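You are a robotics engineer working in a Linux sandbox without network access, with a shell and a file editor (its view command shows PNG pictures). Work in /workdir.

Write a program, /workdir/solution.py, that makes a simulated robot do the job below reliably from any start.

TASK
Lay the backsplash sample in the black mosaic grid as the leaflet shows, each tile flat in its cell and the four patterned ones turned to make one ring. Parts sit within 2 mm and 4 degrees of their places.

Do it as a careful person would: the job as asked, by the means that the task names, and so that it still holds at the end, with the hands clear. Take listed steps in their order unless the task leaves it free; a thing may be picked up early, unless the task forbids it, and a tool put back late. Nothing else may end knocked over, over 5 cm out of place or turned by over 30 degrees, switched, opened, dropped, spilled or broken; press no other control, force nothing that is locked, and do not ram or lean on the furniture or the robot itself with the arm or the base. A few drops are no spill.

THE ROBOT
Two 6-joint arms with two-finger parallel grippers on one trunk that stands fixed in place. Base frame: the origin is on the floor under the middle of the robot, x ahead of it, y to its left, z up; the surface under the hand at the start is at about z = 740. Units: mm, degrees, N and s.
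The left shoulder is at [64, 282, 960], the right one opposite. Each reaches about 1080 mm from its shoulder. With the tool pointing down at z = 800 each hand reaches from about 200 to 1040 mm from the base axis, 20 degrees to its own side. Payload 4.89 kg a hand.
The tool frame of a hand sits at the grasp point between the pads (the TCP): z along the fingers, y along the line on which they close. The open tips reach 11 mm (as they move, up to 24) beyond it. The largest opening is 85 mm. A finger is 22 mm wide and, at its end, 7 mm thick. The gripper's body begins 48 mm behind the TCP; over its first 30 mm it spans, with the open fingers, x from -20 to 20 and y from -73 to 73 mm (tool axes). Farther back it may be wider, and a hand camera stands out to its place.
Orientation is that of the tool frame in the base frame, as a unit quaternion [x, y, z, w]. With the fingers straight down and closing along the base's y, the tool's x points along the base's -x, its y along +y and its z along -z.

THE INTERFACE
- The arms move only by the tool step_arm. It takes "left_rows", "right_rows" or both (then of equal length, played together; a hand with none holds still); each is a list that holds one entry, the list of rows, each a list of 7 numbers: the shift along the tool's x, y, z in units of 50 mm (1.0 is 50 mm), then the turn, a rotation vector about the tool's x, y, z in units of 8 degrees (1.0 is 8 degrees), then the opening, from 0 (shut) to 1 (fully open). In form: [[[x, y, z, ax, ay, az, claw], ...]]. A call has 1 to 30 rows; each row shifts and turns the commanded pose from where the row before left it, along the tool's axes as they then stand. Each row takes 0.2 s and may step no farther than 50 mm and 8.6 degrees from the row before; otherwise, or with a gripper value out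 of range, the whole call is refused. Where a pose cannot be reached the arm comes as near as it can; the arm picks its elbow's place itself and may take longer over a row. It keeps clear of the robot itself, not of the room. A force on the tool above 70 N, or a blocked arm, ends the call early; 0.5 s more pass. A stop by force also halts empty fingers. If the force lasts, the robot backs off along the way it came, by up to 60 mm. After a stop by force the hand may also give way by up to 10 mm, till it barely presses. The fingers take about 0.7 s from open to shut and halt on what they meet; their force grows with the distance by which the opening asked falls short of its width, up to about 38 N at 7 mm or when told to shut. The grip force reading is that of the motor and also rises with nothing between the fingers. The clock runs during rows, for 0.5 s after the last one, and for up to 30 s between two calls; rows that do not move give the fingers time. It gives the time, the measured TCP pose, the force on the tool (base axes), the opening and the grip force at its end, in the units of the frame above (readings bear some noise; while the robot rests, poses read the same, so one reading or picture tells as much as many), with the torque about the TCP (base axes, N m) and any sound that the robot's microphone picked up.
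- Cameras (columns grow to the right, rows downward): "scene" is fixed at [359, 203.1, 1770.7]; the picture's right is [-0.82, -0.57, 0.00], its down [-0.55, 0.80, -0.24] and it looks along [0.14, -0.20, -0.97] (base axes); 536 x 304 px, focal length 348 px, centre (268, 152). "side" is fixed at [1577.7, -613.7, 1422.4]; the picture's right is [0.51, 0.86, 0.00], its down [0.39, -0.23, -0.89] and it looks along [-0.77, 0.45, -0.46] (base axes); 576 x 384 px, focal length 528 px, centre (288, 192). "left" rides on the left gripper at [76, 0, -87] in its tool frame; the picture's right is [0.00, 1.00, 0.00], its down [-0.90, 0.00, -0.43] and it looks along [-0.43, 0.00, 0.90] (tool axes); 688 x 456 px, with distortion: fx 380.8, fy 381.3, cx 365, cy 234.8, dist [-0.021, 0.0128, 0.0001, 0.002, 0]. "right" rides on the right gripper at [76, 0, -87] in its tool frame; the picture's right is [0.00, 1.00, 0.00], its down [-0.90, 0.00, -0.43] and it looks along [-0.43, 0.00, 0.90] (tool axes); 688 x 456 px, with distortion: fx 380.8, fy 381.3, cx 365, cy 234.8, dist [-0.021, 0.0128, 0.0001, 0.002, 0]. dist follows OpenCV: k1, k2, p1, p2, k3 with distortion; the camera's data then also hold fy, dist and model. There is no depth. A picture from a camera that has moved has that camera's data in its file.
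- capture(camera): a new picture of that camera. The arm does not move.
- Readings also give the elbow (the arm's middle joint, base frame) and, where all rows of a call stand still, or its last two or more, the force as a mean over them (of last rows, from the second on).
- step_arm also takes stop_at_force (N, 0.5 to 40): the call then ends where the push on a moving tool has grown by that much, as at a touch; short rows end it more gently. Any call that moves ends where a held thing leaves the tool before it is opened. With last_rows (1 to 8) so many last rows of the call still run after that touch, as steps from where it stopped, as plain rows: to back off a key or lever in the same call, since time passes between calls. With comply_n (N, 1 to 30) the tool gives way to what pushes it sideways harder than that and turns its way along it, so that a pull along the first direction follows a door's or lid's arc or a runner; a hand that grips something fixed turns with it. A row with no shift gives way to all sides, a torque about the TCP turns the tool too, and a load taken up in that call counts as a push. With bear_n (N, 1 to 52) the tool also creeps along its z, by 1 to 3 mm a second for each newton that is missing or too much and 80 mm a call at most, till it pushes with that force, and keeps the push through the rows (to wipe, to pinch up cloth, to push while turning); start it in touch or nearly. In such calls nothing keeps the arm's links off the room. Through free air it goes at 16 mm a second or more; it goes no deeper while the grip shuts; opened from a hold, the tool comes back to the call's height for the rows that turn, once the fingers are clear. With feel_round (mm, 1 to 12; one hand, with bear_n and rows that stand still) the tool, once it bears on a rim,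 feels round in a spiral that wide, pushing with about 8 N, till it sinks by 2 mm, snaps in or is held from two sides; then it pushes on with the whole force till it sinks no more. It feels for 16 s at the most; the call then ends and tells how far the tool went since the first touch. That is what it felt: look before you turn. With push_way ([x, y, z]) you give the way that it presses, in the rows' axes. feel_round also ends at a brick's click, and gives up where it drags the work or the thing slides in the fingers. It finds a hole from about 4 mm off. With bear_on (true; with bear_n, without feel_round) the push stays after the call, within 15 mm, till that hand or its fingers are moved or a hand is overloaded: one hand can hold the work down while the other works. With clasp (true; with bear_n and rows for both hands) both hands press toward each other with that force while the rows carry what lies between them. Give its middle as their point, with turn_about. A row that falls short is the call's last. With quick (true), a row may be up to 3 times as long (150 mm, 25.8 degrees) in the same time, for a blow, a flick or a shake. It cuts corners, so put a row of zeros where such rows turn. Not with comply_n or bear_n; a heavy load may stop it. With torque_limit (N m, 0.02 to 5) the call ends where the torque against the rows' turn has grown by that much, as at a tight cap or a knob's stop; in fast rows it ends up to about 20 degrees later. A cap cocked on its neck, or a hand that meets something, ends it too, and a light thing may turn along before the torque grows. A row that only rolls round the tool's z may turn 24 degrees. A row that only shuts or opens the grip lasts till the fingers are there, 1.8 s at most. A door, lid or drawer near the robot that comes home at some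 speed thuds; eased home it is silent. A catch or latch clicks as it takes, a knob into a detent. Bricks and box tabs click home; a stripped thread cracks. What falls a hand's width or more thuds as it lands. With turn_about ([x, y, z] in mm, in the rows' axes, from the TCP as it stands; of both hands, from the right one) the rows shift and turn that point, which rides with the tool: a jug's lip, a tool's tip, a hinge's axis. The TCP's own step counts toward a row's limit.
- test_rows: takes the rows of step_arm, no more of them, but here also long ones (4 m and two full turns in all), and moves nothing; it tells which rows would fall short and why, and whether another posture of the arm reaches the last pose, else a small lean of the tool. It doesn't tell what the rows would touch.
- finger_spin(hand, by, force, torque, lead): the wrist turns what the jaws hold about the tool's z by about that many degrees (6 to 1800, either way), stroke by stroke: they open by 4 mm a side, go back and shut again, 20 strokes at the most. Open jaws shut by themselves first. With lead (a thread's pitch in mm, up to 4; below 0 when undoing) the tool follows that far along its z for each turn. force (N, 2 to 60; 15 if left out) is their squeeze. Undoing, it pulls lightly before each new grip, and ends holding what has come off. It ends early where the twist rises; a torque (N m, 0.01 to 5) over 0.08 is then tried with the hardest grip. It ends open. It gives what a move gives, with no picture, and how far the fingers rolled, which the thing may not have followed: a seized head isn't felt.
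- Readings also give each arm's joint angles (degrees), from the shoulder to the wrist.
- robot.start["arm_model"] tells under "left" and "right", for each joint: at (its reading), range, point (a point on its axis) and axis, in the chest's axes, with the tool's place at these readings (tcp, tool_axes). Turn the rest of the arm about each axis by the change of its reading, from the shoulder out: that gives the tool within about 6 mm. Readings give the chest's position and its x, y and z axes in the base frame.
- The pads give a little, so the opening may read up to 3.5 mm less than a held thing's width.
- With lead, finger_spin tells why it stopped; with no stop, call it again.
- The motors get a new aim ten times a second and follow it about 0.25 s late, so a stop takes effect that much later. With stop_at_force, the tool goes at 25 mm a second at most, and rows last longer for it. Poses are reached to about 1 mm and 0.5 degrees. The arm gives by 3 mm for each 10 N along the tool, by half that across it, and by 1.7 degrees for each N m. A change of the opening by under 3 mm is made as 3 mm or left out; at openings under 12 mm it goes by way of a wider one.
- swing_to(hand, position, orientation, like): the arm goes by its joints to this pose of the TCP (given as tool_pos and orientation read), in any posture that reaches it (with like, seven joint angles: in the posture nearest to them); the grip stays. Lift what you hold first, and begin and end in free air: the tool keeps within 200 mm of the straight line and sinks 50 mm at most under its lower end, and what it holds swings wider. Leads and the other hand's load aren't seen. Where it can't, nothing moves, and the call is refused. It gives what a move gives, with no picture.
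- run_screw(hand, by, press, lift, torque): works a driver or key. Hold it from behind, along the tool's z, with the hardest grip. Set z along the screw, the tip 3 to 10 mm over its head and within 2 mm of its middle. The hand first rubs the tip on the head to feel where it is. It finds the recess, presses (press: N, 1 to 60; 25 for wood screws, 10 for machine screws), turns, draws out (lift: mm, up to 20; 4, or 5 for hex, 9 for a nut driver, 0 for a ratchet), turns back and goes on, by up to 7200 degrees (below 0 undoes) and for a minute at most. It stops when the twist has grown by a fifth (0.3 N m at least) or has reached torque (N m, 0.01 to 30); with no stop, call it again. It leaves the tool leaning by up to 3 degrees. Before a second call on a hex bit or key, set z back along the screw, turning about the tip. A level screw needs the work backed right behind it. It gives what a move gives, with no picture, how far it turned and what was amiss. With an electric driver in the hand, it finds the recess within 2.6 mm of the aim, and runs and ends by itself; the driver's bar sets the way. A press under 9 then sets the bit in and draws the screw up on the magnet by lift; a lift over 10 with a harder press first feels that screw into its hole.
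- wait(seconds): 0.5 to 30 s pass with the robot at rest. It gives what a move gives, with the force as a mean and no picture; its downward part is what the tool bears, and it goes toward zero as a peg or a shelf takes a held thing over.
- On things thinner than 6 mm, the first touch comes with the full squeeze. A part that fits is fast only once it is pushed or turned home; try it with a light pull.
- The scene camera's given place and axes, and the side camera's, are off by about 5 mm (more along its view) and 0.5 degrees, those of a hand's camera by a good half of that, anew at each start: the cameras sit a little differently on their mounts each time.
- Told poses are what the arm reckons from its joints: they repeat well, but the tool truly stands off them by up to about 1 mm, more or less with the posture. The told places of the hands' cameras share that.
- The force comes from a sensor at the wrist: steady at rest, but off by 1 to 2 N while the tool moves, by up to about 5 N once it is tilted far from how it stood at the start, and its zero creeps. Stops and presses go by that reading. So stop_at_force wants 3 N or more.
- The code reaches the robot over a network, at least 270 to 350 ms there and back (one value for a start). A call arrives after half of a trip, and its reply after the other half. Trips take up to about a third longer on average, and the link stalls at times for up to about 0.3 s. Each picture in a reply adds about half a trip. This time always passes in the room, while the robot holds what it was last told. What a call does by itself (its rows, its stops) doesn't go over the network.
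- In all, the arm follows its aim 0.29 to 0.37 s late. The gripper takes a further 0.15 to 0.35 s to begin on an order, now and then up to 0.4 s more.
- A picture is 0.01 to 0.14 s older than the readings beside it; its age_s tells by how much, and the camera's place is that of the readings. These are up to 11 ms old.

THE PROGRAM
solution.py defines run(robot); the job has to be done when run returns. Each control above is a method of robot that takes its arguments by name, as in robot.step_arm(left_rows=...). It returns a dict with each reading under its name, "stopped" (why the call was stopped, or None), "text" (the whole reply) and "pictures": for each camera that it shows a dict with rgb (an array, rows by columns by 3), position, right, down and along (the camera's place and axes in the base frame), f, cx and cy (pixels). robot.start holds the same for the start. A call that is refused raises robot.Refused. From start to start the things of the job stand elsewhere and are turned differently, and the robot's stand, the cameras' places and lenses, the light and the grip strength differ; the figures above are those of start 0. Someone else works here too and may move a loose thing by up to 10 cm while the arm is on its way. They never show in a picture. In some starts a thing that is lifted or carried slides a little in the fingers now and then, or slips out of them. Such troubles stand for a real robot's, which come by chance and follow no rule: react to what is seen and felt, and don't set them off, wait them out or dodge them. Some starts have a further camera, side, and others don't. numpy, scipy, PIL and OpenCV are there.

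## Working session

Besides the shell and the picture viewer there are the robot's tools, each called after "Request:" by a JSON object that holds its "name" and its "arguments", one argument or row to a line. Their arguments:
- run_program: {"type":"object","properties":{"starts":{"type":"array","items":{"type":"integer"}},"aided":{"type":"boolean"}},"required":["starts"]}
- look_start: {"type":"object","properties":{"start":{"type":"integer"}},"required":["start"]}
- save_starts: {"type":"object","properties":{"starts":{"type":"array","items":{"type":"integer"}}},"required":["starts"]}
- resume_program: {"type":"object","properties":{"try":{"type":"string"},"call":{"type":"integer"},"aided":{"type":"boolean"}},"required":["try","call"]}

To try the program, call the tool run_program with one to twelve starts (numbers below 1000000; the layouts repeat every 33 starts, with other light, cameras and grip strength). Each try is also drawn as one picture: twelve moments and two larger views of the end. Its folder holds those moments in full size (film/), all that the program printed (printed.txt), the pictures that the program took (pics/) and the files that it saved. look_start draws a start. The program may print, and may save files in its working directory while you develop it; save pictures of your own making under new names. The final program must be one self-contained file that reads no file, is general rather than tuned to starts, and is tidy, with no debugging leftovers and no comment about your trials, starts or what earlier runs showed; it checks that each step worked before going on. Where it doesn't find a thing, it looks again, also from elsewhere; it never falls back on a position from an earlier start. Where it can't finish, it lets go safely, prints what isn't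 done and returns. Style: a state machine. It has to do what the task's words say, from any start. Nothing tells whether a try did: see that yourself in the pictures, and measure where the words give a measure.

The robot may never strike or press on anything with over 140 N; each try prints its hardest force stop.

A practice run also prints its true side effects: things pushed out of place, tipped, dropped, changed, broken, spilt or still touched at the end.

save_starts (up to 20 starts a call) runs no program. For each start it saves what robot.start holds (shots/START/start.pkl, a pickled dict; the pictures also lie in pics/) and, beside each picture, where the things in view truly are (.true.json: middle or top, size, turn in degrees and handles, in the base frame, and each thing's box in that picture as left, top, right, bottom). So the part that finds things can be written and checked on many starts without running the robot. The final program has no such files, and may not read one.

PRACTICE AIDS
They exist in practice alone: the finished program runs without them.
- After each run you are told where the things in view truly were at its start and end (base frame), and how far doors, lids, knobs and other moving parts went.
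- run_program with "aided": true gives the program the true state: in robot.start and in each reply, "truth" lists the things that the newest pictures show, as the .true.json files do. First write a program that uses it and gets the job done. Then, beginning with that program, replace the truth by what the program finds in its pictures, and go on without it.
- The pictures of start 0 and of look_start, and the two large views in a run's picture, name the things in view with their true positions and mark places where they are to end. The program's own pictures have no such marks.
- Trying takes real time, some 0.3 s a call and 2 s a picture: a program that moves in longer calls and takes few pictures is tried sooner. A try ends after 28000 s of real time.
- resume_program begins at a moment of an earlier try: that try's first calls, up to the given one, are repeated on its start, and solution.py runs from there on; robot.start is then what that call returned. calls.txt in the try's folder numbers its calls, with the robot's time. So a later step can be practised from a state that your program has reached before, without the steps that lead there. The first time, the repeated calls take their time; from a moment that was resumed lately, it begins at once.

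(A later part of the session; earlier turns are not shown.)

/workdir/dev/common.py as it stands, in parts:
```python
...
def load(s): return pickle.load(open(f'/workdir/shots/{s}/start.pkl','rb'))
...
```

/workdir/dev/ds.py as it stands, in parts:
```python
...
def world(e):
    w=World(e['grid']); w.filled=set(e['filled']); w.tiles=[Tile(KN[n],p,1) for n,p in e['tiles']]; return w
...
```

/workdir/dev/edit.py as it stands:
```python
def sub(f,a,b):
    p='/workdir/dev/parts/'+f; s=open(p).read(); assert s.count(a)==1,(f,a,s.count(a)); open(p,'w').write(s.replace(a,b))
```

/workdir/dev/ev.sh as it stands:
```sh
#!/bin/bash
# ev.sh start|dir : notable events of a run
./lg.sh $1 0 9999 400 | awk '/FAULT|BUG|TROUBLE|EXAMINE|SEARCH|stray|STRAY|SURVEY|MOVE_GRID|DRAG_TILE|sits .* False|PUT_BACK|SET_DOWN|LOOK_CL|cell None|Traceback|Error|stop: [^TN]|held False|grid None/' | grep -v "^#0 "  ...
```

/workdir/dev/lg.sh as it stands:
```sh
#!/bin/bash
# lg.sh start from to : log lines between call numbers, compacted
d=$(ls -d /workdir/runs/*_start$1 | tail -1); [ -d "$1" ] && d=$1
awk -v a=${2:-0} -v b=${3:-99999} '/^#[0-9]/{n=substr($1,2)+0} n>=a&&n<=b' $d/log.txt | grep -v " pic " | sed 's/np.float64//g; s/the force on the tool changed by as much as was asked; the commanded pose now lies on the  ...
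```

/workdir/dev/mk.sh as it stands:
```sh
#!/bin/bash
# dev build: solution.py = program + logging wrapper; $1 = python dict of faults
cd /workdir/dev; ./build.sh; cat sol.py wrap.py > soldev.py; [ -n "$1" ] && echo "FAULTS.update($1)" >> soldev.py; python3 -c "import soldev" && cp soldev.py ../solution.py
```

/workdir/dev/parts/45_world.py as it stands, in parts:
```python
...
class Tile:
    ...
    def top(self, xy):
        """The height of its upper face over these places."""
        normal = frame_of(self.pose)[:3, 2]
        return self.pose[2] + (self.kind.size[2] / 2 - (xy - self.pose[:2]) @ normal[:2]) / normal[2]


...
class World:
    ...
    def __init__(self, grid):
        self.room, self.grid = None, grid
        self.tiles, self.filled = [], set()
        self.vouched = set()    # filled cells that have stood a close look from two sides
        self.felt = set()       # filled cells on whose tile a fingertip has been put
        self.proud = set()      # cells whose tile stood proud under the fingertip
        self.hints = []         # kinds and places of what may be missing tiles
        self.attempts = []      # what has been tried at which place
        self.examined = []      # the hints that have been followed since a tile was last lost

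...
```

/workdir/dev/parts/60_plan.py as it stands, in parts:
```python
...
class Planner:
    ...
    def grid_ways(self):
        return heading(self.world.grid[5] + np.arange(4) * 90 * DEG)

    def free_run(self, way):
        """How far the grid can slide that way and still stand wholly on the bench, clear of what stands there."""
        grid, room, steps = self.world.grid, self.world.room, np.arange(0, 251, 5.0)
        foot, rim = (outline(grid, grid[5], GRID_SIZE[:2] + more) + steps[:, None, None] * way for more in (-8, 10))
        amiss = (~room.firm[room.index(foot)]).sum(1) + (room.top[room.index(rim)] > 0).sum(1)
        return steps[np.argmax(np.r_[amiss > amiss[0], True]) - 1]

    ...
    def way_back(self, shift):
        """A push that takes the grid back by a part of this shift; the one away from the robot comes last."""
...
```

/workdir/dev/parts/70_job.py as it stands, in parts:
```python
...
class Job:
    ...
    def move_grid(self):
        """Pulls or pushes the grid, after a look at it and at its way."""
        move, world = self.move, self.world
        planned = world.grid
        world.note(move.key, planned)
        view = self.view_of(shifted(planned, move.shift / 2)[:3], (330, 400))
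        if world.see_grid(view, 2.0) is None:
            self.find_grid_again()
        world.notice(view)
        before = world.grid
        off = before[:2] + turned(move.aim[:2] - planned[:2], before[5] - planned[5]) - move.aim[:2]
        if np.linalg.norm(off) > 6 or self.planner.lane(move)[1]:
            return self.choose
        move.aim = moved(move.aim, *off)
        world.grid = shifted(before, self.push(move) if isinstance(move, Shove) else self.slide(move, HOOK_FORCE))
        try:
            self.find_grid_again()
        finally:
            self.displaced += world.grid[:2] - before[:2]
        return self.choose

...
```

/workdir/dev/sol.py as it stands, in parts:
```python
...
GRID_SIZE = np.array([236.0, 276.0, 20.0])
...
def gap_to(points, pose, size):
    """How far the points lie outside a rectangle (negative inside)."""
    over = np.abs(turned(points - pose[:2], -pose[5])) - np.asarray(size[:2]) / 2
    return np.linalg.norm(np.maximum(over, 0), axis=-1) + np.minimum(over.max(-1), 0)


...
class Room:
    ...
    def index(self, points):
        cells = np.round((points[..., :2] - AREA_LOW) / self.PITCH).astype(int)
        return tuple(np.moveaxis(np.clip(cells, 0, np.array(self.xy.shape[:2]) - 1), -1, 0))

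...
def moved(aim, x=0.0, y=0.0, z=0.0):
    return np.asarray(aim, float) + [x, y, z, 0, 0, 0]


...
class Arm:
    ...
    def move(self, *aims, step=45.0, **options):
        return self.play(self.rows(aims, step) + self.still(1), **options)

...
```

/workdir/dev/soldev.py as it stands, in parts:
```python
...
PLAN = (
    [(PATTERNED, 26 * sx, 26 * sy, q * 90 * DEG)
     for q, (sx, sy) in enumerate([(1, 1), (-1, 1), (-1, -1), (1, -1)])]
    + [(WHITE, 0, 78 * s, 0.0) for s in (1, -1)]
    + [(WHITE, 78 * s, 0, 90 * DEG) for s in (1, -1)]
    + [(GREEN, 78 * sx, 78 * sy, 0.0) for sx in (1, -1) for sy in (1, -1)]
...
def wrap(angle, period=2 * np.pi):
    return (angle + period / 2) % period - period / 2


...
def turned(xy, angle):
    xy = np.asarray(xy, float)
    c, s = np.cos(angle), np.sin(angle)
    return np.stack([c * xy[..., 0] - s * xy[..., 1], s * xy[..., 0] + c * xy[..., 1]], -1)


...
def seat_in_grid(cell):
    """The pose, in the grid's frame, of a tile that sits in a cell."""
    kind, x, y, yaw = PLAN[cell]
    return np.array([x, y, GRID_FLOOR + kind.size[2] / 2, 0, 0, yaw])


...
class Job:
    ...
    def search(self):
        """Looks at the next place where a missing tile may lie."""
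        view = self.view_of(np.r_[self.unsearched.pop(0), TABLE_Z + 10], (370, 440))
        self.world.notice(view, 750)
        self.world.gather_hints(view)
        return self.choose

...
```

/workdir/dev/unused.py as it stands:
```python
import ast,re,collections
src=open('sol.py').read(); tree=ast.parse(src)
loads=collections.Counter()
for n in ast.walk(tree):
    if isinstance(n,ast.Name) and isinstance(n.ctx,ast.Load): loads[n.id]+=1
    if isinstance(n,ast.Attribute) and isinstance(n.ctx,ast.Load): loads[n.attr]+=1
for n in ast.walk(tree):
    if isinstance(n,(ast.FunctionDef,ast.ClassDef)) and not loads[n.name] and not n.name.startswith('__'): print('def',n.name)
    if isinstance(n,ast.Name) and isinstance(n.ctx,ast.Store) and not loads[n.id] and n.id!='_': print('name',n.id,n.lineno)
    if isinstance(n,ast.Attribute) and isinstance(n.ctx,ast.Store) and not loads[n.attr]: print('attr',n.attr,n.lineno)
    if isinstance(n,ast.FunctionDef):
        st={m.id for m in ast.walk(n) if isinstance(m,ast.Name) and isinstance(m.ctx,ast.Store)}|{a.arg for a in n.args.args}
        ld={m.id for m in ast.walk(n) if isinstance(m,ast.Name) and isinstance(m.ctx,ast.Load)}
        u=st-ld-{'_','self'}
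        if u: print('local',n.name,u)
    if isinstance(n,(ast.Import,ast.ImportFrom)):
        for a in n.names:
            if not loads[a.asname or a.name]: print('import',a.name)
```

View /workdir/dev/o.png

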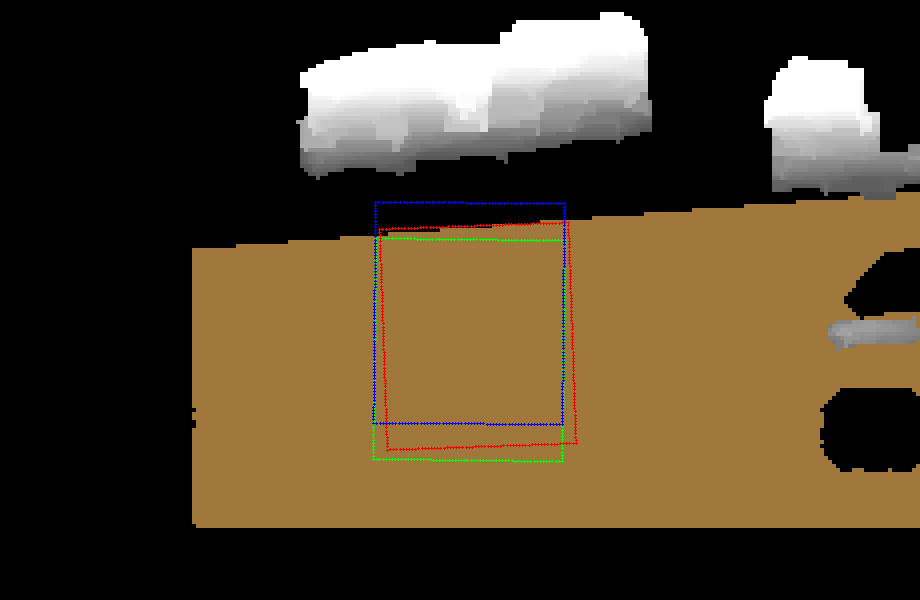

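```bash
cd /workdir/dev; python3 - <<'E'
from edit import sub
sub('45_world.py','''        self.hints = []         # kinds''','''        self.stands = []        # where the grid stood before the hands moved it
        self.hints = []         # kinds''')
sub('60_plan.py','''        amiss = (~room.firm[room.index(foot)]).sum(1) + (room.top[room.index(rim)] > 0).sum(1)
''','''        firm = [room.firm[room.index(foot)], *(gap_to(foot, stand, GRID_SIZE) < 0 for stand in self.world.stands)]
        amiss = (~np.any(firm, 0)).sum(1) + (room.top[room.index(rim)] > 0).sum(1)
''')
sub('70_job.py','''        move.aim = moved(move.aim, *off)
''','''        move.aim = moved(move.aim, *off)
        world.stands.append(before)
''')
E
./mk.sh; python3 unused.py; cat > t46.py <<'E'
import pickle, numpy as np, soldev026, soldev as S
p,sh=pickle.load(open('cache/p223_484.pkl','rb')); p.__class__=S.Planner; w=p.world
way=p.grid_ways()[np.argmax(p.grid_ways()[:,0])]
for st in ([],[np.array([855.7,-9,750,0,0,89.5*S.DEG])]):
    w.stands=st; print(p.free_run(way), p.way_back(sh))
E
python3 t46.py | cut -c1-300; ./lg.sh 227 118 160 170 | grep -v "pic\|settled"
```

```text
5.0 None
45.0 Shove(arm=<soldev026.Arm object at 0x7fdbe81d1590>, key=('right', 'shove', np.float64(1.0), np.float64(-0.0), 0), aim=array([ 6.52942434e+02, -7.21046553e+00,  7.55200000e+02,  0.00000000e+00,
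        0.00000000e+00, -1.23310230e-02]), shift=array([52.99597062, -0.65352765]))
#122 t=248 PICK patterned [763.8 -197.2 745.0 -95.4] ('right' 1 0) open 60.0 cost 0 -> cell 2
   notice 2 known [3 4 4 4] errs []
   regrasp [763.1 -196.8 764.2 -5.6] open 60.0 cost 0 
   feel 0.0 at [762.6 -197.0 764.2 -0.1 0.2 -5.8] F [0.4 0.0 0.0]
#130 t=263 CARRY 
   held True [-0.9 -0.8 -20.1 0.0 4.0 0.1] 
   grid [753.8 -31.3 750.1 -0.1 -0.0 93.3] n 391 share 0.88 
#133 t=266 LAY 
   #135 stop: stopped in row 4 (right hand): TOUCH [] [781.2 -55.3 786.4] F [-0.5 -0.7 0.8] w 48.0
   feel 4.4 at [781.2 -55.3 786.4 3.8 0.1 3.3] F [-0.5 -0.7 0.8]
  TROUBLE the patterned tile stays 4.4 mm short of its place
#135 t=270 RECOVER 
#136 t=271 CARRY 
   held True [-0.9 -0.8 -20.2 0.1 3.9 0.2] 
   grid [753.7 -31.5 749.9 -0.2 0.0 93.3] n 342 share 0.90 
#139 t=273 LAY 
   #143 stop: stopped in row 4 (right hand): TOUCH [] [781.1 -55.5 786.1] F [-0.5 -0.3 0.9] w 48.0
   feel 4.2 at [781.1 -55.5 786.1 3.8 0.3 3.2] F [-0.5 -0.3 0.9]
  TROUBLE the patterned tile stays 4.2 mm short of its place
#143 t=280 RECOVER 
#144 t=282 CARRY 
   held True [-0.9 -0.8 -20.2 0.1 3.8 0.2] 
   grid [753.7 -31.4 749.9 -0.2 0.0 93.3] n 387 share 0.80 
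#147 t=284 LAY 
   #150 stop: stopped in row 4 (right hand): TOUCH [] [780.9 -55.7 786.1] F [-0.4 -0.5 0.6] w 48.0
   feel 4.2 at [780.9 -55.7 786.1 3.7 0.2 2.9] F [-0.4 -0.5 0.6]
  TROUBLE the patterned tile stays 4.2 mm short of its place
#150 t=289 RECOVER 
#151 t=291 PUT_BACK 
#153 t=293 SET_DOWN 
   #154 stop: stopped in row 14 (right hand): TOUCH [] [760.5 -198.6 768.8] F [0.6 -0.4 1.1] w 48.0
   feel 5.9 at [760.5 -198.6 768.8 3.7 0.2 2.9] F [0.6 -0.4 1.1]
#157 t=302 SEARCH [760.0 -199.0]['patterned']
   notice 6 known [3 4 4 4] errs []
#160 t=305 PICK patterned [763.1 -198.0 745.0 -87.1] ('right' 2 0) open 60.0 cost 0 -> cell 2
   notice 2 known [3 4 4 4] errs []
   regrasp [762.7 -198.1 764.2 93.1] open 60.0 cost 0 
   feel -0.1 at [762.3 -198.1 764.1 -0.2 -0.2 93.0] F [0.0 -0.2 0.5]
```

```bash
cd /workdir/dev; cp soldev.py soldev027.py; cmp soldev.py ../solution.py
```

```text
(no output)
```

Request:
{"name": "run_program", "arguments": {
  "starts": [230,231,232,236,237,240,242,246,248,256]
}}

```text
start 230: the program ran to its end; ended at 1137 s after 627 calls; force stops 0; side effects: none; picture: runs/027_start230/film.png
truly, at the start (base frame, mm): mosaic grid middle [890.0, -43.0, 750.0], turned -90.0 degrees; patterned tile middle [703.0, 0.0, 745.0], turned 155.0 degrees; long white tile middle [923.0, 124.0, 745.0], turned -3.0 degrees; green tile middle [750.0, 145.0, 745.0], turned -80.0 degrees; blue liner tile middle [728.0, 297.0, 748.0], turned -1.0 degrees; patterned tile middle [859.0, -219.0, 745.0], turned -62.0 degrees; long white tile middle [995.0, -209.0, 745.0], turned 5.0 degrees; green tile middle [704.0, -172.0, 745.0], turned 1.0 degrees; blue liner tile middle [714.0, -387.0, 748.0], turned 172.0 degrees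; patterned tile middle [852.0, 229.0, 745.0], turned 5.0 degrees; long white tile middle [949.0, 221.0, 745.0], turned -16.0 degrees; green tile middle [755.0, 213.0, 745.0], turned -93.0 degrees; blue liner tile middle [864.0, 293.0, 748.0], turned -11.0 degrees; patterned tile middle [883.0, -352.0, 745.0], turned 158.0 degrees; long white tile middle [970.0, -314.0, 745.0], turned -92.0 degrees; green tile middle [771.0, -236.0, 745.0], turned -93.0 degrees
truly, at the end (base frame, mm): mosaic grid middle [887.0, -38.0, 750.0], turned -90.0 degrees; patterned tile middle [860.0, -63.0, 760.0], turned 180.0 degrees; long white tile middle [886.0, 40.0, 760.0], turned 0.0 degrees; green tile middle [964.0, 41.0, 760.0], turned -90.0 degrees; blue liner tile middle [773.0, -89.0, 763.0], turned -90.0 degrees; patterned tile middle [912.0, -63.0, 760.0], turned -90.0 degrees; long white tile middle [886.0, -115.0, 760.0], turned 0.0 degrees; green tile middle [964.0, -116.0, 760.0], turned 0.0 degrees; blue liner tile middle [1000.0, -89.0, 763.0], turned 90.0 degrees; patterned tile middle [912.0, -12.0, 760.0], turned 0.0 degrees; long white tile middle [808.0, -37.0, 760.0], turned -90.0 degrees; green tile middle [809.0, 40.0, 760.0], turned -90.0 degrees; blue liner tile middle [773.0, 14.0, 763.0], turned -90.0 degrees; patterned tile middle [860.0, -12.0, 760.0], turned 90.0 degrees; long white tile middle [964.0, -37.0, 760.0], turned -90.0 degrees; green tile middle [808.0, -115.0, 760.0], turned -90.0 degrees
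pick: the fingers stay 4.8 mm short of their grasp
lay: the blue liner tile stays 3.4 mm short of its place
pick: the blue liner tile left the hand
Done: all tiles are laid.
calls 627 pics 100 t 1137 cpu 80

start 231: the program ran to its end; ended at 837 s after 481 calls; force stops 0; side effects: none; picture: runs/027_start231/film.png
truly, at the start (base frame, mm): mosaic grid middle [594.0, 42.0, 750.0], turned 0.0 degrees; patterned tile middle [370.0, -16.0, 745.0], turned -4.0 degrees; long white tile middle [405.0, 104.0, 745.0], turned 67.0 degrees; green tile middle [391.0, -95.0, 745.0], turned -83.0 degrees; blue liner tile middle [246.0, -37.0, 748.0], turned 52.0 degrees; patterned tile middle [762.0, -18.0, 745.0], turned 53.0 degrees; long white tile middle [754.0, 98.0, 745.0], turned 90.0 degrees; green tile middle [941.0, -30.0, 745.0], turned 108.0 degrees; blue liner tile middle [871.0, -126.0, 748.0], turned 165.0 degrees; patterned tile middle [241.0, 152.0, 745.0], turned 165.0 degrees; long white tile middle [323.0, 98.0, 745.0], turned 90.0 degrees; green tile middle [323.0, -86.0, 745.0], turned 0.0 degrees; blue liner tile middle [386.0, 215.0, 748.0], turned 1.0 degrees; patterned tile middle [860.0, -37.0, 745.0], turned 163.0 degrees; long white tile middle [860.0, 100.0, 745.0], turned 97.0 degrees; green tile middle [941.0, 154.0, 745.0], turned 88.0 degrees
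truly, at the end (base frame, mm): mosaic grid middle [594.0, 42.0, 750.0], turned 0.0 degrees; patterned tile middle [620.0, 69.0, 760.0], turned 0.0 degrees; long white tile middle [594.0, -36.0, 760.0], turned 0.0 degrees; green tile middle [671.0, -36.0, 760.0], turned -90.0 degrees; blue liner tile middle [645.0, -73.0, 763.0], turned 0.0 degrees; patterned tile middle [568.0, 68.0, 760.0], turned 91.0 degrees; long white tile middle [672.0, 42.0, 760.0], turned 90.0 degrees; green tile middle [517.0, 121.0, 760.0], turned 90.0 degrees; blue liner tile middle [543.0, 157.0, 763.0], turned 180.0 degrees; patterned tile middle [568.0, 17.0, 760.0], turned 180.0 degrees; long white tile middle [516.0, 43.0, 760.0], turned 90.0 degrees; green tile middle [672.0, 120.0, 760.0], turned 0.0 degrees; blue liner tile middle [542.0, -72.0, 763.0], turned -1.0 degrees; patterned tile middle [620.0, 17.0, 760.0], turned -90.0 degrees; long white tile middle [595.0, 120.0, 760.0], turned 180.0 degrees; green tile middle [516.0, -36.0, 760.0], turned 89.0 degrees
pick: the long white tile left the hand
Done: all tiles are laid.
calls 481 pics 74 t 837 cpu 57

start 232: the program ran to its end; ended at 1016 s after 566 calls; force stops 0; side effects: none; picture: runs/027_start232/film.png
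truly, at the start (base frame, mm): mosaic grid middle [827.0, -29.0, 750.0], turned -86.0 degrees; patterned tile middle [672.0, 156.0, 745.0], turned 78.0 degrees; long white tile middle [631.0, -44.0, 745.0], turned 77.0 degrees; green tile middle [788.0, 303.0, 745.0], turned -117.0 degrees; blue liner tile middle [662.0, 311.0, 748.0], turned -20.0 degrees; patterned tile middle [748.0, -212.0, 745.0], turned -94.0 degrees; long white tile middle [848.0, -204.0, 745.0], turned 0.0 degrees; green tile middle [671.0, -199.0, 745.0], turned -95.0 degrees; blue liner tile middle [719.0, -374.0, 748.0], turned -14.0 degrees; patterned tile middle [763.0, 181.0, 745.0], turned 4.0 degrees; long white tile middle [921.0, 246.0, 745.0], turned 12.0 degrees; green tile middle [673.0, 237.0, 745.0], turned -102.0 degrees; blue liner tile middle [899.0, 151.0, 748.0], turned 154.0 degrees; patterned tile middle [857.0, -313.0, 745.0], turned 57.0 degrees; long white tile middle [957.0, -231.0, 745.0], turned -83.0 degrees; green tile middle [741.0, -309.0, 745.0], turned -75.0 degrees
truly, at the end (base frame, mm): mosaic grid middle [824.0, -28.0, 750.0], turned -85.0 degrees; patterned tile middle [799.0, -55.0, 760.0], turned -175.0 degrees; long white tile middle [830.0, -105.0, 760.0], turned 5.0 degrees; green tile middle [894.0, 57.0, 760.0], turned -85.0 degrees; blue liner tile middle [707.0, 14.0, 763.0], turned -85.0 degrees; patterned tile middle [851.0, -52.0, 760.0], turned -85.0 degrees; long white tile middle [817.0, 50.0, 760.0], turned 5.0 degrees; green tile middle [907.0, -100.0, 760.0], turned -85.0 degrees; blue liner tile middle [941.0, -71.0, 763.0], turned -85.0 degrees; patterned tile middle [847.0, 0.0, 760.0], turned 5.0 degrees; long white tile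 middle [746.0, -34.0, 760.0], turned 95.0 degrees; green tile middle [739.0, 43.0, 760.0], turned -85.0 degrees; blue liner tile middle [932.0, 35.0, 763.0], turned 95.0 degrees; patterned tile middle [795.0, -5.0, 760.0], turned 95.0 degrees; long white tile middle [901.0, -22.0, 760.0], turned -85.0 degrees; green tile middle [752.0, -111.0, 760.0], turned -85.0 degrees
pick: the fingers get no hold on the patterned tile
Done: all tiles are laid.
calls 566 pics 90 t 1016 cpu 69

start 236: the program ran to its end; ended at 917 s after 514 calls; force stops 0; side effects: none; picture: runs/027_start236/film.png
truly, at the start (base frame, mm): mosaic grid middle [746.0, -19.0, 750.0], turned -44.0 degrees; patterned tile middle [564.0, 59.0, 745.0], turned -55.0 degrees; long white tile middle [660.0, 149.0, 745.0], turned 45.0 degrees; green tile middle [511.0, -3.0, 745.0], turned -51.0 degrees; blue liner tile middle [435.0, 133.0, 748.0], turned 47.0 degrees; patterned tile middle [833.0, -178.0, 745.0], turned -49.0 degrees; long white tile middle [931.0, -78.0, 745.0], turned 42.0 degrees; green tile middle [769.0, -243.0, 745.0], turned -41.0 degrees; blue liner tile middle [860.0, -399.0, 748.0], turned 127.0 degrees; patterned tile middle [518.0, 117.0, 745.0], turned 41.0 degrees; long white tile middle [618.0, 216.0, 745.0], turned 56.0 degrees; green tile middle [451.0, 47.0, 745.0], turned -48.0 degrees; blue liner tile middle [561.0, 258.0, 748.0], turned 42.0 degrees; patterned tile middle [878.0, -238.0, 745.0], turned 111.0 degrees; long white tile middle [971.0, -137.0, 745.0], turned 46.0 degrees; green tile middle [809.0, -299.0, 745.0], turned -38.0 degrees
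truly, at the end (base frame, mm): mosaic grid middle [746.0, -19.0, 750.0], turned -44.0 degrees; patterned tile middle [747.0, -55.0, 760.0], turned -134.0 degrees; long white tile middle [802.0, -72.0, 760.0], turned 46.0 degrees; green tile middle [856.0, -17.0, 760.0], turned -44.0 degrees; blue liner tile middle [630.0, -66.0, 763.0], turned 136.0 degrees; patterned tile middle [783.0, -18.0, 760.0], turned -44.0 degrees; long white tile middle [692.0, -75.0, 760.0], turned -44.0 degrees; green tile middle [748.0, -129.0, 760.0], turned -43.0 degrees; blue liner tile middle [705.0, -137.0, 763.0], turned 136.0 degrees; patterned tile middle [745.0, 18.0, 760.0], turned 46.0 degrees; long white tile middle [689.0, 34.0, 760.0], turned 46.0 degrees; green tile middle [635.0, -21.0, 760.0], turned -44.0 degrees; blue liner tile middle [788.0, 99.0, 763.0], turned -43.0 degrees; patterned tile middle [709.0, -20.0, 760.0], turned 136.0 degrees; long white tile middle [799.0, 38.0, 760.0], turned -44.0 degrees; green tile middle [743.0, 91.0, 760.0], turned -44.0 degrees
Done: all tiles are laid.
calls 514 pics 80 t 917 cpu 66

start 237: the program ran to its end; ended at 1141 s after 628 calls; force stops 0; side effects: none; picture: runs/027_start237/film.png
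truly, at the start (base frame, mm): mosaic grid middle [861.0, -41.0, 750.0], turned -89.0 degrees; patterned tile middle [790.0, 128.0, 745.0], turned -87.0 degrees; long white tile middle [886.0, 141.0, 745.0], turned -8.0 degrees; green tile middle [721.0, 143.0, 745.0], turned -90.0 degrees; blue liner tile middle [719.0, 287.0, 748.0], turned 12.0 degrees; patterned tile middle [778.0, -207.0, 745.0], turned -78.0 degrees; long white tile middle [961.0, -202.0, 745.0], turned -1.0 degrees; green tile middle [893.0, -446.0, 745.0], turned 61.0 degrees; blue liner tile middle [737.0, -366.0, 748.0], turned -33.0 degrees; patterned tile middle [822.0, 241.0, 745.0], turned 18.0 degrees; long white tile middle [922.0, 242.0, 745.0], turned -1.0 degrees; green tile middle [742.0, 218.0, 745.0], turned -114.0 degrees; blue liner tile middle [899.0, 301.0, 748.0], turned 2.0 degrees; patterned tile middle [849.0, -223.0, 745.0], turned 89.0 degrees; long white tile middle [973.0, -277.0, 745.0], turned -10.0 degrees; green tile middle [728.0, -290.0, 745.0], turned 5.0 degrees
truly, at the end (base frame, mm): mosaic grid middle [855.0, -37.0, 750.0], turned -90.0 degrees; patterned tile middle [829.0, -63.0, 760.0], turned -180.0 degrees; long white tile middle [778.0, -37.0, 760.0], turned -90.0 degrees; green tile middle [777.0, -115.0, 760.0], turned -90.0 degrees; blue liner tile middle [742.0, 13.0, 763.0], turned 90.0 degrees; patterned tile middle [881.0, -63.0, 760.0], turned -90.0 degrees; long white tile middle [933.0, -36.0, 760.0], turned 90.0 degrees; green tile middle [932.0, 42.0, 760.0], turned 90.0 degrees; blue liner tile middle [969.0, -89.0, 763.0], turned -90.0 degrees; patterned tile middle [881.0, -10.0, 760.0], turned 0.0 degrees; long white tile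 middle [854.0, 40.0, 760.0], turned 0.0 degrees; green tile middle [777.0, 40.0, 760.0], turned -90.0 degrees; blue liner tile middle [742.0, -89.0, 763.0], turned 90.0 degrees; patterned tile middle [829.0, -12.0, 760.0], turned 90.0 degrees; long white tile middle [855.0, -114.0, 760.0], turned 0.0 degrees; green tile middle [933.0, -115.0, 760.0], turned 0.0 degrees
pick: the fingers get no hold on the long white tile
Done: all tiles are laid.
calls 628 pics 102 t 1140 cpu 80

start 240: the program ran to its end; ended at 1005 s after 571 calls; force stops 0; side effects: none; picture: runs/027_start240/film.png
truly, at the start (base frame, mm): mosaic grid middle [879.0, -37.0, 750.0], turned -91.0 degrees; patterned tile middle [842.0, 149.0, 745.0], turned 79.0 degrees; long white tile middle [945.0, 159.0, 745.0], turned 3.0 degrees; green tile middle [760.0, 139.0, 745.0], turned -58.0 degrees; blue liner tile middle [720.0, 290.0, 748.0], turned 11.0 degrees; patterned tile middle [819.0, -259.0, 745.0], turned -25.0 degrees; long white tile middle [957.0, -206.0, 745.0], turned -173.0 degrees; green tile middle [740.0, -206.0, 745.0], turned -117.0 degrees; blue liner tile middle [701.0, -58.0, 748.0], turned 73.0 degrees; patterned tile middle [793.0, 227.0, 745.0], turned 0.0 degrees; long white tile middle [898.0, 227.0, 745.0], turned 0.0 degrees; green tile middle [688.0, 230.0, 745.0], turned -86.0 degrees; blue liner tile middle [858.0, 283.0, 748.0], turned 11.0 degrees; patterned tile middle [721.0, -369.0, 745.0], turned -102.0 degrees; long white tile middle [934.0, -419.0, 745.0], turned -23.0 degrees; green tile middle [977.0, -290.0, 745.0], turned -139.0 degrees
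truly, at the end (base frame, mm): mosaic grid middle [873.0, -30.0, 750.0], turned -90.0 degrees; patterned tile middle [847.0, -4.0, 760.0], turned 90.0 degrees; long white tile middle [872.0, -107.0, 760.0], turned 0.0 degrees; green tile middle [795.0, -107.0, 760.0], turned -90.0 degrees; blue liner tile middle [759.0, 22.0, 763.0], turned 90.0 degrees; patterned tile middle [898.0, -56.0, 760.0], turned -90.0 degrees; long white tile middle [950.0, -30.0, 760.0], turned -90.0 degrees; green tile middle [950.0, -108.0, 760.0], turned -90.0 degrees; blue liner tile middle [986.0, -81.0, 763.0], turned 90.0 degrees; patterned tile middle [898.0, -4.0, 760.0], turned 0.0 degrees; long white tile middle [872.0, 48.0, 760.0], turned 0.0 degrees; green tile middle [794.0, 48.0, 760.0], turned -90.0 degrees; blue liner tile middle [759.0, -81.0, 763.0], turned 90.0 degrees; patterned tile middle [846.0, -55.0, 760.0], turned -180.0 degrees; long white tile middle [795.0, -29.0, 760.0], turned -90.0 degrees; green tile middle [950.0, 48.0, 760.0], turned 180.0 degrees
Done: all tiles are laid.
calls 571 pics 89 t 1005 cpu 69

start 242: the program ran to its end; ended at 916 s after 515 calls; force stops 0; side effects: none; picture: runs/027_start242/film.png
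truly, at the start (base frame, mm): mosaic grid middle [734.0, -13.0, 750.0], turned -45.0 degrees; patterned tile middle [571.0, 49.0, 745.0], turned 53.0 degrees; long white tile middle [628.0, 131.0, 745.0], turned 38.0 degrees; green tile middle [500.0, 107.0, 745.0], turned -45.0 degrees; blue liner tile middle [471.0, 180.0, 748.0], turned 27.0 degrees; patterned tile middle [678.0, -219.0, 745.0], turned -117.0 degrees; long white tile middle [862.0, -141.0, 745.0], turned 46.0 degrees; green tile middle [780.0, -204.0, 745.0], turned -120.0 degrees; blue liner tile middle [952.0, -262.0, 748.0], turned 60.0 degrees; patterned tile middle [539.0, 251.0, 745.0], turned -57.0 degrees; long white tile middle [580.0, 195.0, 745.0], turned 45.0 degrees; green tile middle [465.0, 13.0, 745.0], turned -39.0 degrees; blue liner tile middle [633.0, 267.0, 748.0], turned -62.0 degrees; patterned tile middle [947.0, -36.0, 745.0], turned -49.0 degrees; long white tile middle [1008.0, -146.0, 745.0], turned 53.0 degrees; green tile middle [846.0, -259.0, 745.0], turned 145.0 degrees
truly, at the end (base frame, mm): mosaic grid middle [734.0, -13.0, 750.0], turned -45.0 degrees; patterned tile middle [734.0, 24.0, 760.0], turned 45.0 degrees; long white tile middle [789.0, -68.0, 760.0], turned 45.0 degrees; green tile middle [734.0, -123.0, 760.0], turned -45.0 degrees; blue liner tile middle [616.0, -55.0, 763.0], turned -45.0 degrees; patterned tile middle [734.0, -50.0, 760.0], turned -135.0 degrees; long white tile middle [789.0, 42.0, 760.0], turned 135.0 degrees; green tile middle [734.0, 97.0, 760.0], turned -135.0 degrees; blue liner tile middle [691.0, -131.0, 763.0], turned 135.0 degrees; patterned tile middle [771.0, -13.0, 760.0], turned -45.0 degrees; long white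 tile middle [679.0, 42.0, 760.0], turned 45.0 degrees; green tile middle [844.0, -13.0, 760.0], turned -45.0 degrees; blue liner tile middle [777.0, 105.0, 763.0], turned -45.0 degrees; patterned tile middle [697.0, -12.0, 760.0], turned 134.0 degrees; long white tile middle [678.0, -68.0, 760.0], turned 135.0 degrees; green tile middle [624.0, -13.0, 760.0], turned 135.0 degrees
lay: the blue liner tile stays 4.3 mm short of its place
Done: all tiles are laid.
calls 515 pics 78 t 916 cpu 62

start 246: the program ran to its end; ended at 1048 s after 580 calls; force stops 0; side effects: none; picture: runs/027_start246/film.png
truly, at the start (base frame, mm): mosaic grid middle [869.0, -22.0, 750.0], turned -89.0 degrees; patterned tile middle [788.0, 150.0, 745.0], turned -72.0 degrees; long white tile middle [934.0, 153.0, 745.0], turned -2.0 degrees; green tile middle [678.0, 115.0, 745.0], turned -7.0 degrees; blue liner tile middle [773.0, 291.0, 748.0], turned -3.0 degrees; patterned tile middle [860.0, -324.0, 745.0], turned 9.0 degrees; long white tile middle [963.0, -203.0, 745.0], turned 168.0 degrees; green tile middle [887.0, -426.0, 745.0], turned -6.0 degrees; blue liner tile middle [761.0, -396.0, 748.0], turned -148.0 degrees; patterned tile middle [786.0, 228.0, 745.0], turned -8.0 degrees; long white tile middle [904.0, 232.0, 745.0], turned 13.0 degrees; green tile middle [698.0, 198.0, 745.0], turned -138.0 degrees; blue liner tile middle [974.0, 318.0, 748.0], turned 166.0 degrees; patterned tile middle [781.0, -281.0, 745.0], turned -83.0 degrees; long white tile middle [1015.0, -278.0, 745.0], turned -1.0 degrees; green tile middle [856.0, -207.0, 745.0], turned 66.0 degrees
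truly, at the end (base frame, mm): mosaic grid middle [865.0, -20.0, 750.0], turned -91.0 degrees; patterned tile middle [838.0, -45.0, 760.0], turned 179.0 degrees; long white tile middle [863.0, -98.0, 760.0], turned -1.0 degrees; green tile middle [785.0, -97.0, 760.0], turned -1.0 degrees; blue liner tile middle [750.0, -70.0, 763.0], turned -91.0 degrees; patterned tile middle [838.0, 6.0, 760.0], turned 89.0 degrees; long white tile middle [787.0, -19.0, 760.0], turned 89.0 degrees; green tile middle [941.0, -99.0, 760.0], turned -1.0 degrees; blue liner tile middle [977.0, -73.0, 763.0], turned 89.0 degrees; patterned tile middle [891.0, 6.0, 760.0], turned 0.0 degrees; long white tile middle [865.0, 58.0, 760.0], turned -1.0 degrees; green tile middle [943.0, 57.0, 760.0], turned 179.0 degrees; blue liner tile middle [979.0, 31.0, 763.0], turned 90.0 degrees; patterned tile middle [890.0, -46.0, 760.0], turned -91.0 degrees; long white tile middle [942.0, -21.0, 760.0], turned 89.0 degrees; green tile middle [787.0, 59.0, 760.0], turned 90.0 degrees
carry: the patterned tile left the hand
carry: the green tile left the hand
Done: all tiles are laid.
calls 580 pics 90 t 1048 cpu 74

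start 248: the program ran to its end; ended at 973 s after 558 calls; force stops 0; side effects: none; picture: runs/027_start248/film.png
truly, at the start (base frame, mm): mosaic grid middle [628.0, 10.0, 750.0], turned 0.0 degrees; patterned tile middle [452.0, -36.0, 745.0], turned 24.0 degrees; long white tile middle [453.0, 77.0, 745.0], turned 91.0 degrees; green tile middle [454.0, -150.0, 745.0], turned -4.0 degrees; blue liner tile middle [282.0, -88.0, 748.0], turned 88.0 degrees; patterned tile middle [799.0, -39.0, 745.0], turned -52.0 degrees; long white tile middle [909.0, 2.0, 745.0], turned -176.0 degrees; green tile middle [819.0, -165.0, 745.0], turned -91.0 degrees; blue liner tile middle [1046.0, 69.0, 748.0], turned 97.0 degrees; patterned tile middle [337.0, -58.0, 745.0], turned 79.0 degrees; long white tile middle [374.0, 71.0, 745.0], turned 81.0 degrees; green tile middle [375.0, -148.0, 745.0], turned 60.0 degrees; blue liner tile middle [303.0, 134.0, 748.0], turned 82.0 degrees; patterned tile middle [960.0, -128.0, 745.0], turned -100.0 degrees; long white tile middle [921.0, 112.0, 745.0], turned -96.0 degrees; green tile middle [643.0, -168.0, 745.0], turned 0.0 degrees
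truly, at the end (base frame, mm): mosaic grid middle [628.0, 10.0, 750.0], turned 0.0 degrees; patterned tile middle [655.0, 36.0, 760.0], turned 0.0 degrees; long white tile middle [550.0, 10.0, 760.0], turned 90.0 degrees; green tile middle [550.0, -68.0, 760.0], turned 0.0 degrees; blue liner tile middle [576.0, -105.0, 763.0], turned 0.0 degrees; patterned tile middle [654.0, -16.0, 760.0], turned -90.0 degrees; long white tile middle [628.0, 88.0, 760.0], turned -180.0 degrees; green tile middle [550.0, 88.0, 760.0], turned -90.0 degrees; blue liner tile middle [681.0, 123.0, 763.0], turned -180.0 degrees; patterned tile middle [602.0, 36.0, 760.0], turned 90.0 degrees; long white tile middle [706.0, 10.0, 760.0], turned 91.0 degrees; green tile middle [706.0, -68.0, 760.0], turned 90.0 degrees; blue liner tile middle [681.0, -104.0, 763.0], turned 0.0 degrees; patterned tile middle [602.0, -17.0, 760.0], turned -180.0 degrees; long white tile middle [628.0, -68.0, 760.0], turned 180.0 degrees; green tile middle [706.0, 88.0, 760.0], turned 0.0 degrees
pick: the fingers stay 4.2 mm short of their grasp
Done: all tiles are laid.
calls 558 pics 85 t 973 cpu 80

start 256: the program ran to its end; ended at 867 s after 492 calls; force stops 0; side effects: none; picture: runs/027_start256/film.png
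truly, at the start (base frame, mm): mosaic grid middle [827.0, -20.0, 750.0], turned -88.0 degrees; patterned tile middle [764.0, 155.0, 745.0], turned -93.0 degrees; long white tile middle [876.0, 148.0, 745.0], turned 3.0 degrees; green tile middle [644.0, 155.0, 745.0], turned -104.0 degrees; blue liner tile middle [680.0, 309.0, 748.0], turned 7.0 degrees; patterned tile middle [709.0, -185.0, 745.0], turned 174.0 degrees; long white tile middle [833.0, -210.0, 745.0], turned 11.0 degrees; green tile middle [643.0, -261.0, 745.0], turned 82.0 degrees; blue liner tile middle [898.0, -423.0, 748.0], turned 160.0 degrees; patterned tile middle [745.0, 223.0, 745.0], turned 10.0 degrees; long white tile middle [878.0, 225.0, 745.0], turned -5.0 degrees; green tile middle [647.0, 230.0, 745.0], turned -100.0 degrees; blue liner tile middle [822.0, 280.0, 748.0], turned 1.0 degrees; patterned tile middle [728.0, -288.0, 745.0], turned -16.0 degrees; long white tile middle [840.0, -325.0, 745.0], turned 12.0 degrees; green tile middle [697.0, -364.0, 745.0], turned 175.0 degrees
truly, at the end (base frame, mm): mosaic grid middle [823.0, -20.0, 750.0], turned -88.0 degrees; patterned tile middle [849.0, -45.0, 760.0], turned -88.0 degrees; long white tile middle [820.0, 58.0, 760.0], turned 2.0 degrees; green tile middle [747.0, -100.0, 760.0], turned -88.0 degrees; blue liner tile middle [934.0, 37.0, 763.0], turned 92.0 degrees; patterned tile middle [797.0, -46.0, 760.0], turned -178.0 degrees; long white tile middle [746.0, -22.0, 760.0], turned 92.0 degrees; green tile middle [743.0, 55.0, 760.0], turned 92.0 degrees; blue liner tile middle [938.0, -69.0, 763.0], turned 92.0 degrees; patterned tile middle [848.0, 7.0, 760.0], turned 2.0 degrees; long white tile middle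 [825.0, -97.0, 760.0], turned 2.0 degrees; green tile middle [898.0, 61.0, 760.0], turned -88.0 degrees; blue liner tile middle [711.0, -74.0, 763.0], turned -88.0 degrees; patterned tile middle [796.0, 5.0, 760.0], turned 92.0 degrees; long white tile middle [900.0, -17.0, 760.0], turned 92.0 degrees; green tile middle [903.0, -96.0, 760.0], turned -178.0 degrees
Done: all tiles are laid.
calls 492 pics 80 t 867 cpu 61
```

```bash
cd /workdir/dev; cat > t47.py <<'E'
import pickle,glob,sys,numpy as np
import soldev as S
DEG=S.DEG; rows=[]
for d in sorted(glob.glob('/workdir/runs/02[1-3]_start*')+glob.glob('/workdir/runs/017_start*')):
    try: st,calls=pickle.load(open(d+'/calls.pkl','rb'))
    except Exception: continue
    tr=[r['truth'] for n,a,r in calls if n=='capture' and r.get('truth')]
    best={}
    for T in tr[-8:]:
        g=[t for t in T if 'grid' in t['name']]
        if not g: continue
        g=g[0]
        for t in T:
            if t is g: continue
            loc=S.turned(np.array(t['centre'][:2])-g['centre'][:2],-g['yaw']*DEG)
            c=[(np.linalg.norm(S.seat_in_grid(n)[:2]-loc),n) for n in range(16) if S.PLAN[n][0].name in t['name']]
            e,n=min(c)
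            if e<15: best[n]=(S.PLAN[n][0].name,e,*(loc-S.seat_in_grid(n)[:2]),t['centre'][2],S.wrap(t['yaw']-g['yaw'],90),t['tilt'],d[-12:])
    rows+=best.values()
print(tr[-1][0])
for k in S.KINDS:
    r=[x for x in rows if x[0]==k.name]; e=np.array([x[1] for x in r])
    print(k.name,len(r),'p50 %.2f p90 %.2f p99 %.2f max %.2f'%(*np.percentile(e,[50,90,99]),e.max()),'yaw max',max(abs(x[5]) for x in r),'z',min(x[4] for x in r),max(x[4] for x in r))
for x in sorted(rows,key=lambda x:-x[1])[:12]: print(x[0],np.round(x[1:7],2),x[7])
E
python3 t47.py
```

```text
{'name': 'mosaic grid', 'centre': [805.0, -28.0, 750.0], 'size': [236.0, 276.0, 20.0], 'yaw': -90.0, 'tilt': 0, 'foot_top_z': [740.0, 760.0]}
patterned 80 p50 0.68 p90 1.27 p99 1.78 max 1.93 yaw max 1.0 z 760.0 760.0
long white 80 p50 0.86 p90 1.37 p99 1.66 max 2.00 yaw max 1.0 z 760.0 760.0
green 80 p50 0.70 p90 1.41 p99 2.25 max 2.31 yaw max 1.0 z 760.0 760.0
blue liner 60 p50 1.11 p90 2.19 p99 3.01 max 3.02 yaw max 1.0 z 763.0 765.0
blue liner [  3.02  -2.32  -1.94 763.     0.     0.  ] 023_start100
blue liner [  3.    -1.22  -2.75 765.     0.    64.  ] /017_start71
blue liner [  2.57  -1.95  -1.67 763.     0.     0.  ] /017_start80
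blue liner [  2.51  -2.04  -1.46 763.     0.     0.  ] 023_start128
blue liner [  2.38  -0.95  -2.19 763.     0.     0.  ] /017_start79
green [  2.31  -1.08  -2.03 760.     0.     0.  ] /017_start80
blue liner [  2.24   2.    -1.   763.     0.     0.  ] 023_start121
green [  2.24   1.    -2.   760.     0.     0.  ] /017_start84
green [  2.24  -2.    -1.   760.     0.     0.  ] 023_start131
green [  2.22  -1.84  -1.24 760.     0.     0.  ] 023_start100
blue liner [  2.19  -2.     0.89 763.     0.     0.  ] /017_start82
blue liner [  2.16  -1.02  -1.91 763.     0.     0.  ] 023_start130
```

```bash
cd /workdir/dev; for s in 230 232 237 242 248; do echo == $s; ./ev.sh $s 150 | grep -v "TOUCH\|DRAG_TILE\|MOVE_GRID"; done
```

```text
== 230
#46 t=89 PICK green [705.0 -171.6 745.0 0.8] ('left' 0 0) -> cell None
#64 t=142 PICK patterned [705.8 -0.3 745.0 155.2] ('left' 2 0) -> cell None
  TROUBLE the fingers stay 4.8 mm short of their grasp
#71 t=153 PICK patterned [703.8 0.3 745.0 155.3] ('left' 1 0) -> cell None
#74 t=157 PICK patterned [713.2 -52.0 745.0 154.4] ('left' 2 0) -> cell None
  TROUBLE the blue liner tile stays 3.4 mm short of its place
   grid None
#519 t=936 PICK blue liner [924.0 -439.3 748.0 13.5] ('right' 2 -22) -> cell None
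   #546 stop: stopped in row 5 (left hand): the held thing left the tool; the commanded pose is now the measured one [] [712.5 -190.0 812.2] F [-0.3 -
  TROUBLE the blue liner tile left the hand
#547 t=995 SEARCH [712.0 -190.0]['blue liner']
   sits 5 False mis None None
#613 t=1114 EXAMINE [('long white' [967.0 -37.0])]
== 232
#46 t=89 PICK patterned [670.9 156.8 745.0 77.4] ('left' 0 0) -> cell None
  TROUBLE the fingers get no hold on the patterned tile
#56 t=129 PICK patterned [672.5 156.5 745.0 77.7] ('left' 2 0) -> cell None
#59 t=136 SEARCH [673.0 156.0]['patterned']
#62 t=140 PICK green [671.8 -189.8 745.0 84.6] ('left' 0 0) -> cell None
#79 t=174 PICK patterned [632.3 112.8 745.0 81.5] ('left' 0 0) -> cell None
#96 t=204 PICK long white [629.6 -44.5 745.0 76.8] ('left' 0 0) -> cell None
   sits 6 False mis 2.9 None
#546 t=978 EXAMINE [('long white' [816.0 51.0])]
== 237
   sits 6 False mis 2.3 None
#178 t=336 EXAMINE [('long white' [777.0 35.0])]
  TROUBLE the fingers get no hold on the long white tile
#226 t=423 SEARCH [974.0 -276.0]['long white']
#368 t=683 PICK green [922.0 -435.6 745.0 61.2] ('right' 2 -7) -> cell None
#500 t=920 PICK blue liner [955.7 -367.1 748.0 25.1] ('right' 0 -22) -> cell None
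   sits 12 False mis 3.4 None
#570 t=1043 EXAMINE [('blue liner' [665.0 14.0])]
   sits 7 False mis 2.3 None
#588 t=1072 EXAMINE [('long white' [780.0 -116.0])]
== 242
#120 t=230 PICK long white [862.0 -143.4 745.0 45.4] ('right' 0 0) -> cell None
  TROUBLE the blue liner tile stays 4.3 mm short of its place
#480 t=856 SEARCH [939.0 -247.0]['blue liner']
== 248
  TROUBLE the fingers stay 4.2 mm short of their grasp
#168 t=312 SEARCH [453.0 78.0]['long white']
   sits 15 False mis None None
#538 t=941 EXAMINE [('blue liner' [576.0 -104.0])]
```

```bash
cd /workdir/dev; cat > t48.py <<'E'
import pickle,glob,sys,numpy as np
from scipy.optimize import least_squares
import soldev as S
DEG=S.DEG; rows=[]
for d in sorted(glob.glob('/workdir/runs/02[1-3]_start*')+glob.glob('/workdir/runs/017_start*')):
    try: st,calls=pickle.load(open(d+'/calls.pkl','rb'))
    except Exception: continue
    tr=[r['truth'] for n,a,r in calls if n=='capture' and r.get('truth')]
    T=max(tr[-4:],key=len); g=[t for t in T if 'grid' in t['name']]
    if not g: continue
    g=g[0]; P=[]
    for t in T:
        if t is g: continue
        loc=S.turned(np.array(t['centre'][:2])-g['centre'][:2],-g['yaw']*DEG)
        e,n=min((np.linalg.norm(S.seat_in_grid(n)[:2]-loc),n) for n in range(16) if S.PLAN[n][0].name in t['name'])
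        if e<15 and t['tilt']==0: P.append((n,loc))
    if len(P)<12: continue
    L=np.array([l for _,l in P]); Q=np.array([S.seat_in_grid(n)[:2] for n,_ in P])
    f=lambda x:(S.turned(L-x[:2],-x[2]*DEG)-Q)
    x=least_squares(lambda x:f(x).ravel(),[0,0,0],bounds=([-.7,-.7,-.5],[.7,.7,.5])).x
    rows+=[(S.PLAN[n][0].name,np.linalg.norm(r),*r,d[-12:],n) for (n,_),r in zip(P,f(x))]
for k in S.KINDS:
    r=[x for x in rows if x[0]==k.name]; e=np.array([x[1] for x in r])
    print(k.name,len(r),'p50 %.2f p90 %.2f p99 %.2f max %.2f'%(*np.percentile(e,[50,90,99]),e.max()),'sd',np.round(np.std([x[2:4] for x in r],0),2))
for x in sorted(rows,key=lambda x:-x[1])[:10]: print(x[0],np.round(x[1:4],2),x[4:])
E
python3 t48.py; grep -h "sits" ../runs/02[4-7]_start*/log.txt | python3 -c "
import sys,re,numpy as np
r=[(int(m[1]),m[2],float(m[3])) for l in sys.stdin if (m:=re.search(r'sits (\d+) (\w+) mis ([\d.]+)',l))]
for name,lo,hi in (('pat',0,4),('white',4,8),('green',8,12),('liner',12,16)):
    e=np.array([x[2] for x in r if lo<=x[0]<hi and x[1]=='True']); print(name,len(e),np.percentile(e,[50,90,99,100]).round(2))
"; grep -n "def misfit" -A10 parts/30_find.py parts/10_base.py parts/20_view.py | cut -c1-170; grep -n "RIB_FOOT\|GRID_RIDGE\|GRID_FLOOR" parts/10_base.py
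```

```text
patterned 80 p50 0.43 p90 0.91 p99 1.13 max 1.17 sd [0.37 0.41]
long white 80 p50 0.42 p90 0.80 p99 1.07 max 1.13 sd [0.3  0.45]
green 80 p50 0.40 p90 0.87 p99 1.02 max 1.10 sd [0.38 0.38]
blue liner 56 p50 0.98 p90 1.41 p99 1.51 max 1.55 sd [0.67 0.75]
blue liner [1.55 0.85 1.3 ] ('/017_start80', 15)
blue liner [1.48 0.76 1.27] ('023_start116', 14)
blue liner [ 1.45 -0.96 -1.09] ('023_start158', 14)
blue liner [ 1.43 -0.97 -1.05] ('023_start130', 12)
blue liner [ 1.43 -0.5  -1.34] ('023_start131', 13)
blue liner [ 1.41 -1.3  -0.56] ('/017_start82', 15)
blue liner [1.41 0.55 1.3 ] ('023_start121', 14)
blue liner [1.41 0.29 1.37] ('/017_start77', 15)
blue liner [ 1.39  1.04 -0.92] ('023_start158', 12)
blue liner [ 1.36 -1.31 -0.38] ('023_start128', 12)
pat 161 [0.5 0.8 1.  1.1]
white 183 [0.5 0.9 1.6 2.1]
green 216 [0.7 1.7 2.1 2.1]
liner 196 [1.1  1.8  2.01 2.1 ]
parts/10_base.py:143:def misfit(kind, frame, seat):
parts/10_base.py-144-    """How far a tile's corners are from those of its seat, whichever way round it may lie there."""
parts/10_base.py-145-    x, y, _, _, _, yaw = pose_of(np.linalg.inv(seat) @ frame)
parts/10_base.py-146-    corners = np.array([(1, 1), (1, -1), (-1, 1), (-1, -1)]) * kind.size[:2] / 2
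parts/10_base.py-147-    return np.abs(turned(corners, wrap(yaw, 2 * np.pi / kind.turns)) - corners + (x, y)).max()
parts/10_base.py-148-
parts/10_base.py-149-
parts/10_base.py-150-def tip_length(width):
parts/10_base.py-151-    """How far the finger tips reach beyond the TCP at an opening."""
parts/10_base.py-152-    return np.interp(width, [0, 17, 34, 48, 60, 73, 85], [23.7, 23.8, 22.9, 21.2, 18.7, 15.3, 10.7])
parts/10_base.py-153-
25:GRID_FLOOR = 5.0        # heights over the grid's middle
26:GRID_RIDGE = 9.0
28:RIB_FOOT = 1.55         # half widths of a rib
140:    return np.array([x, y, GRID_FLOOR + kind.size[2] / 2, 0, 0, yaw])
```

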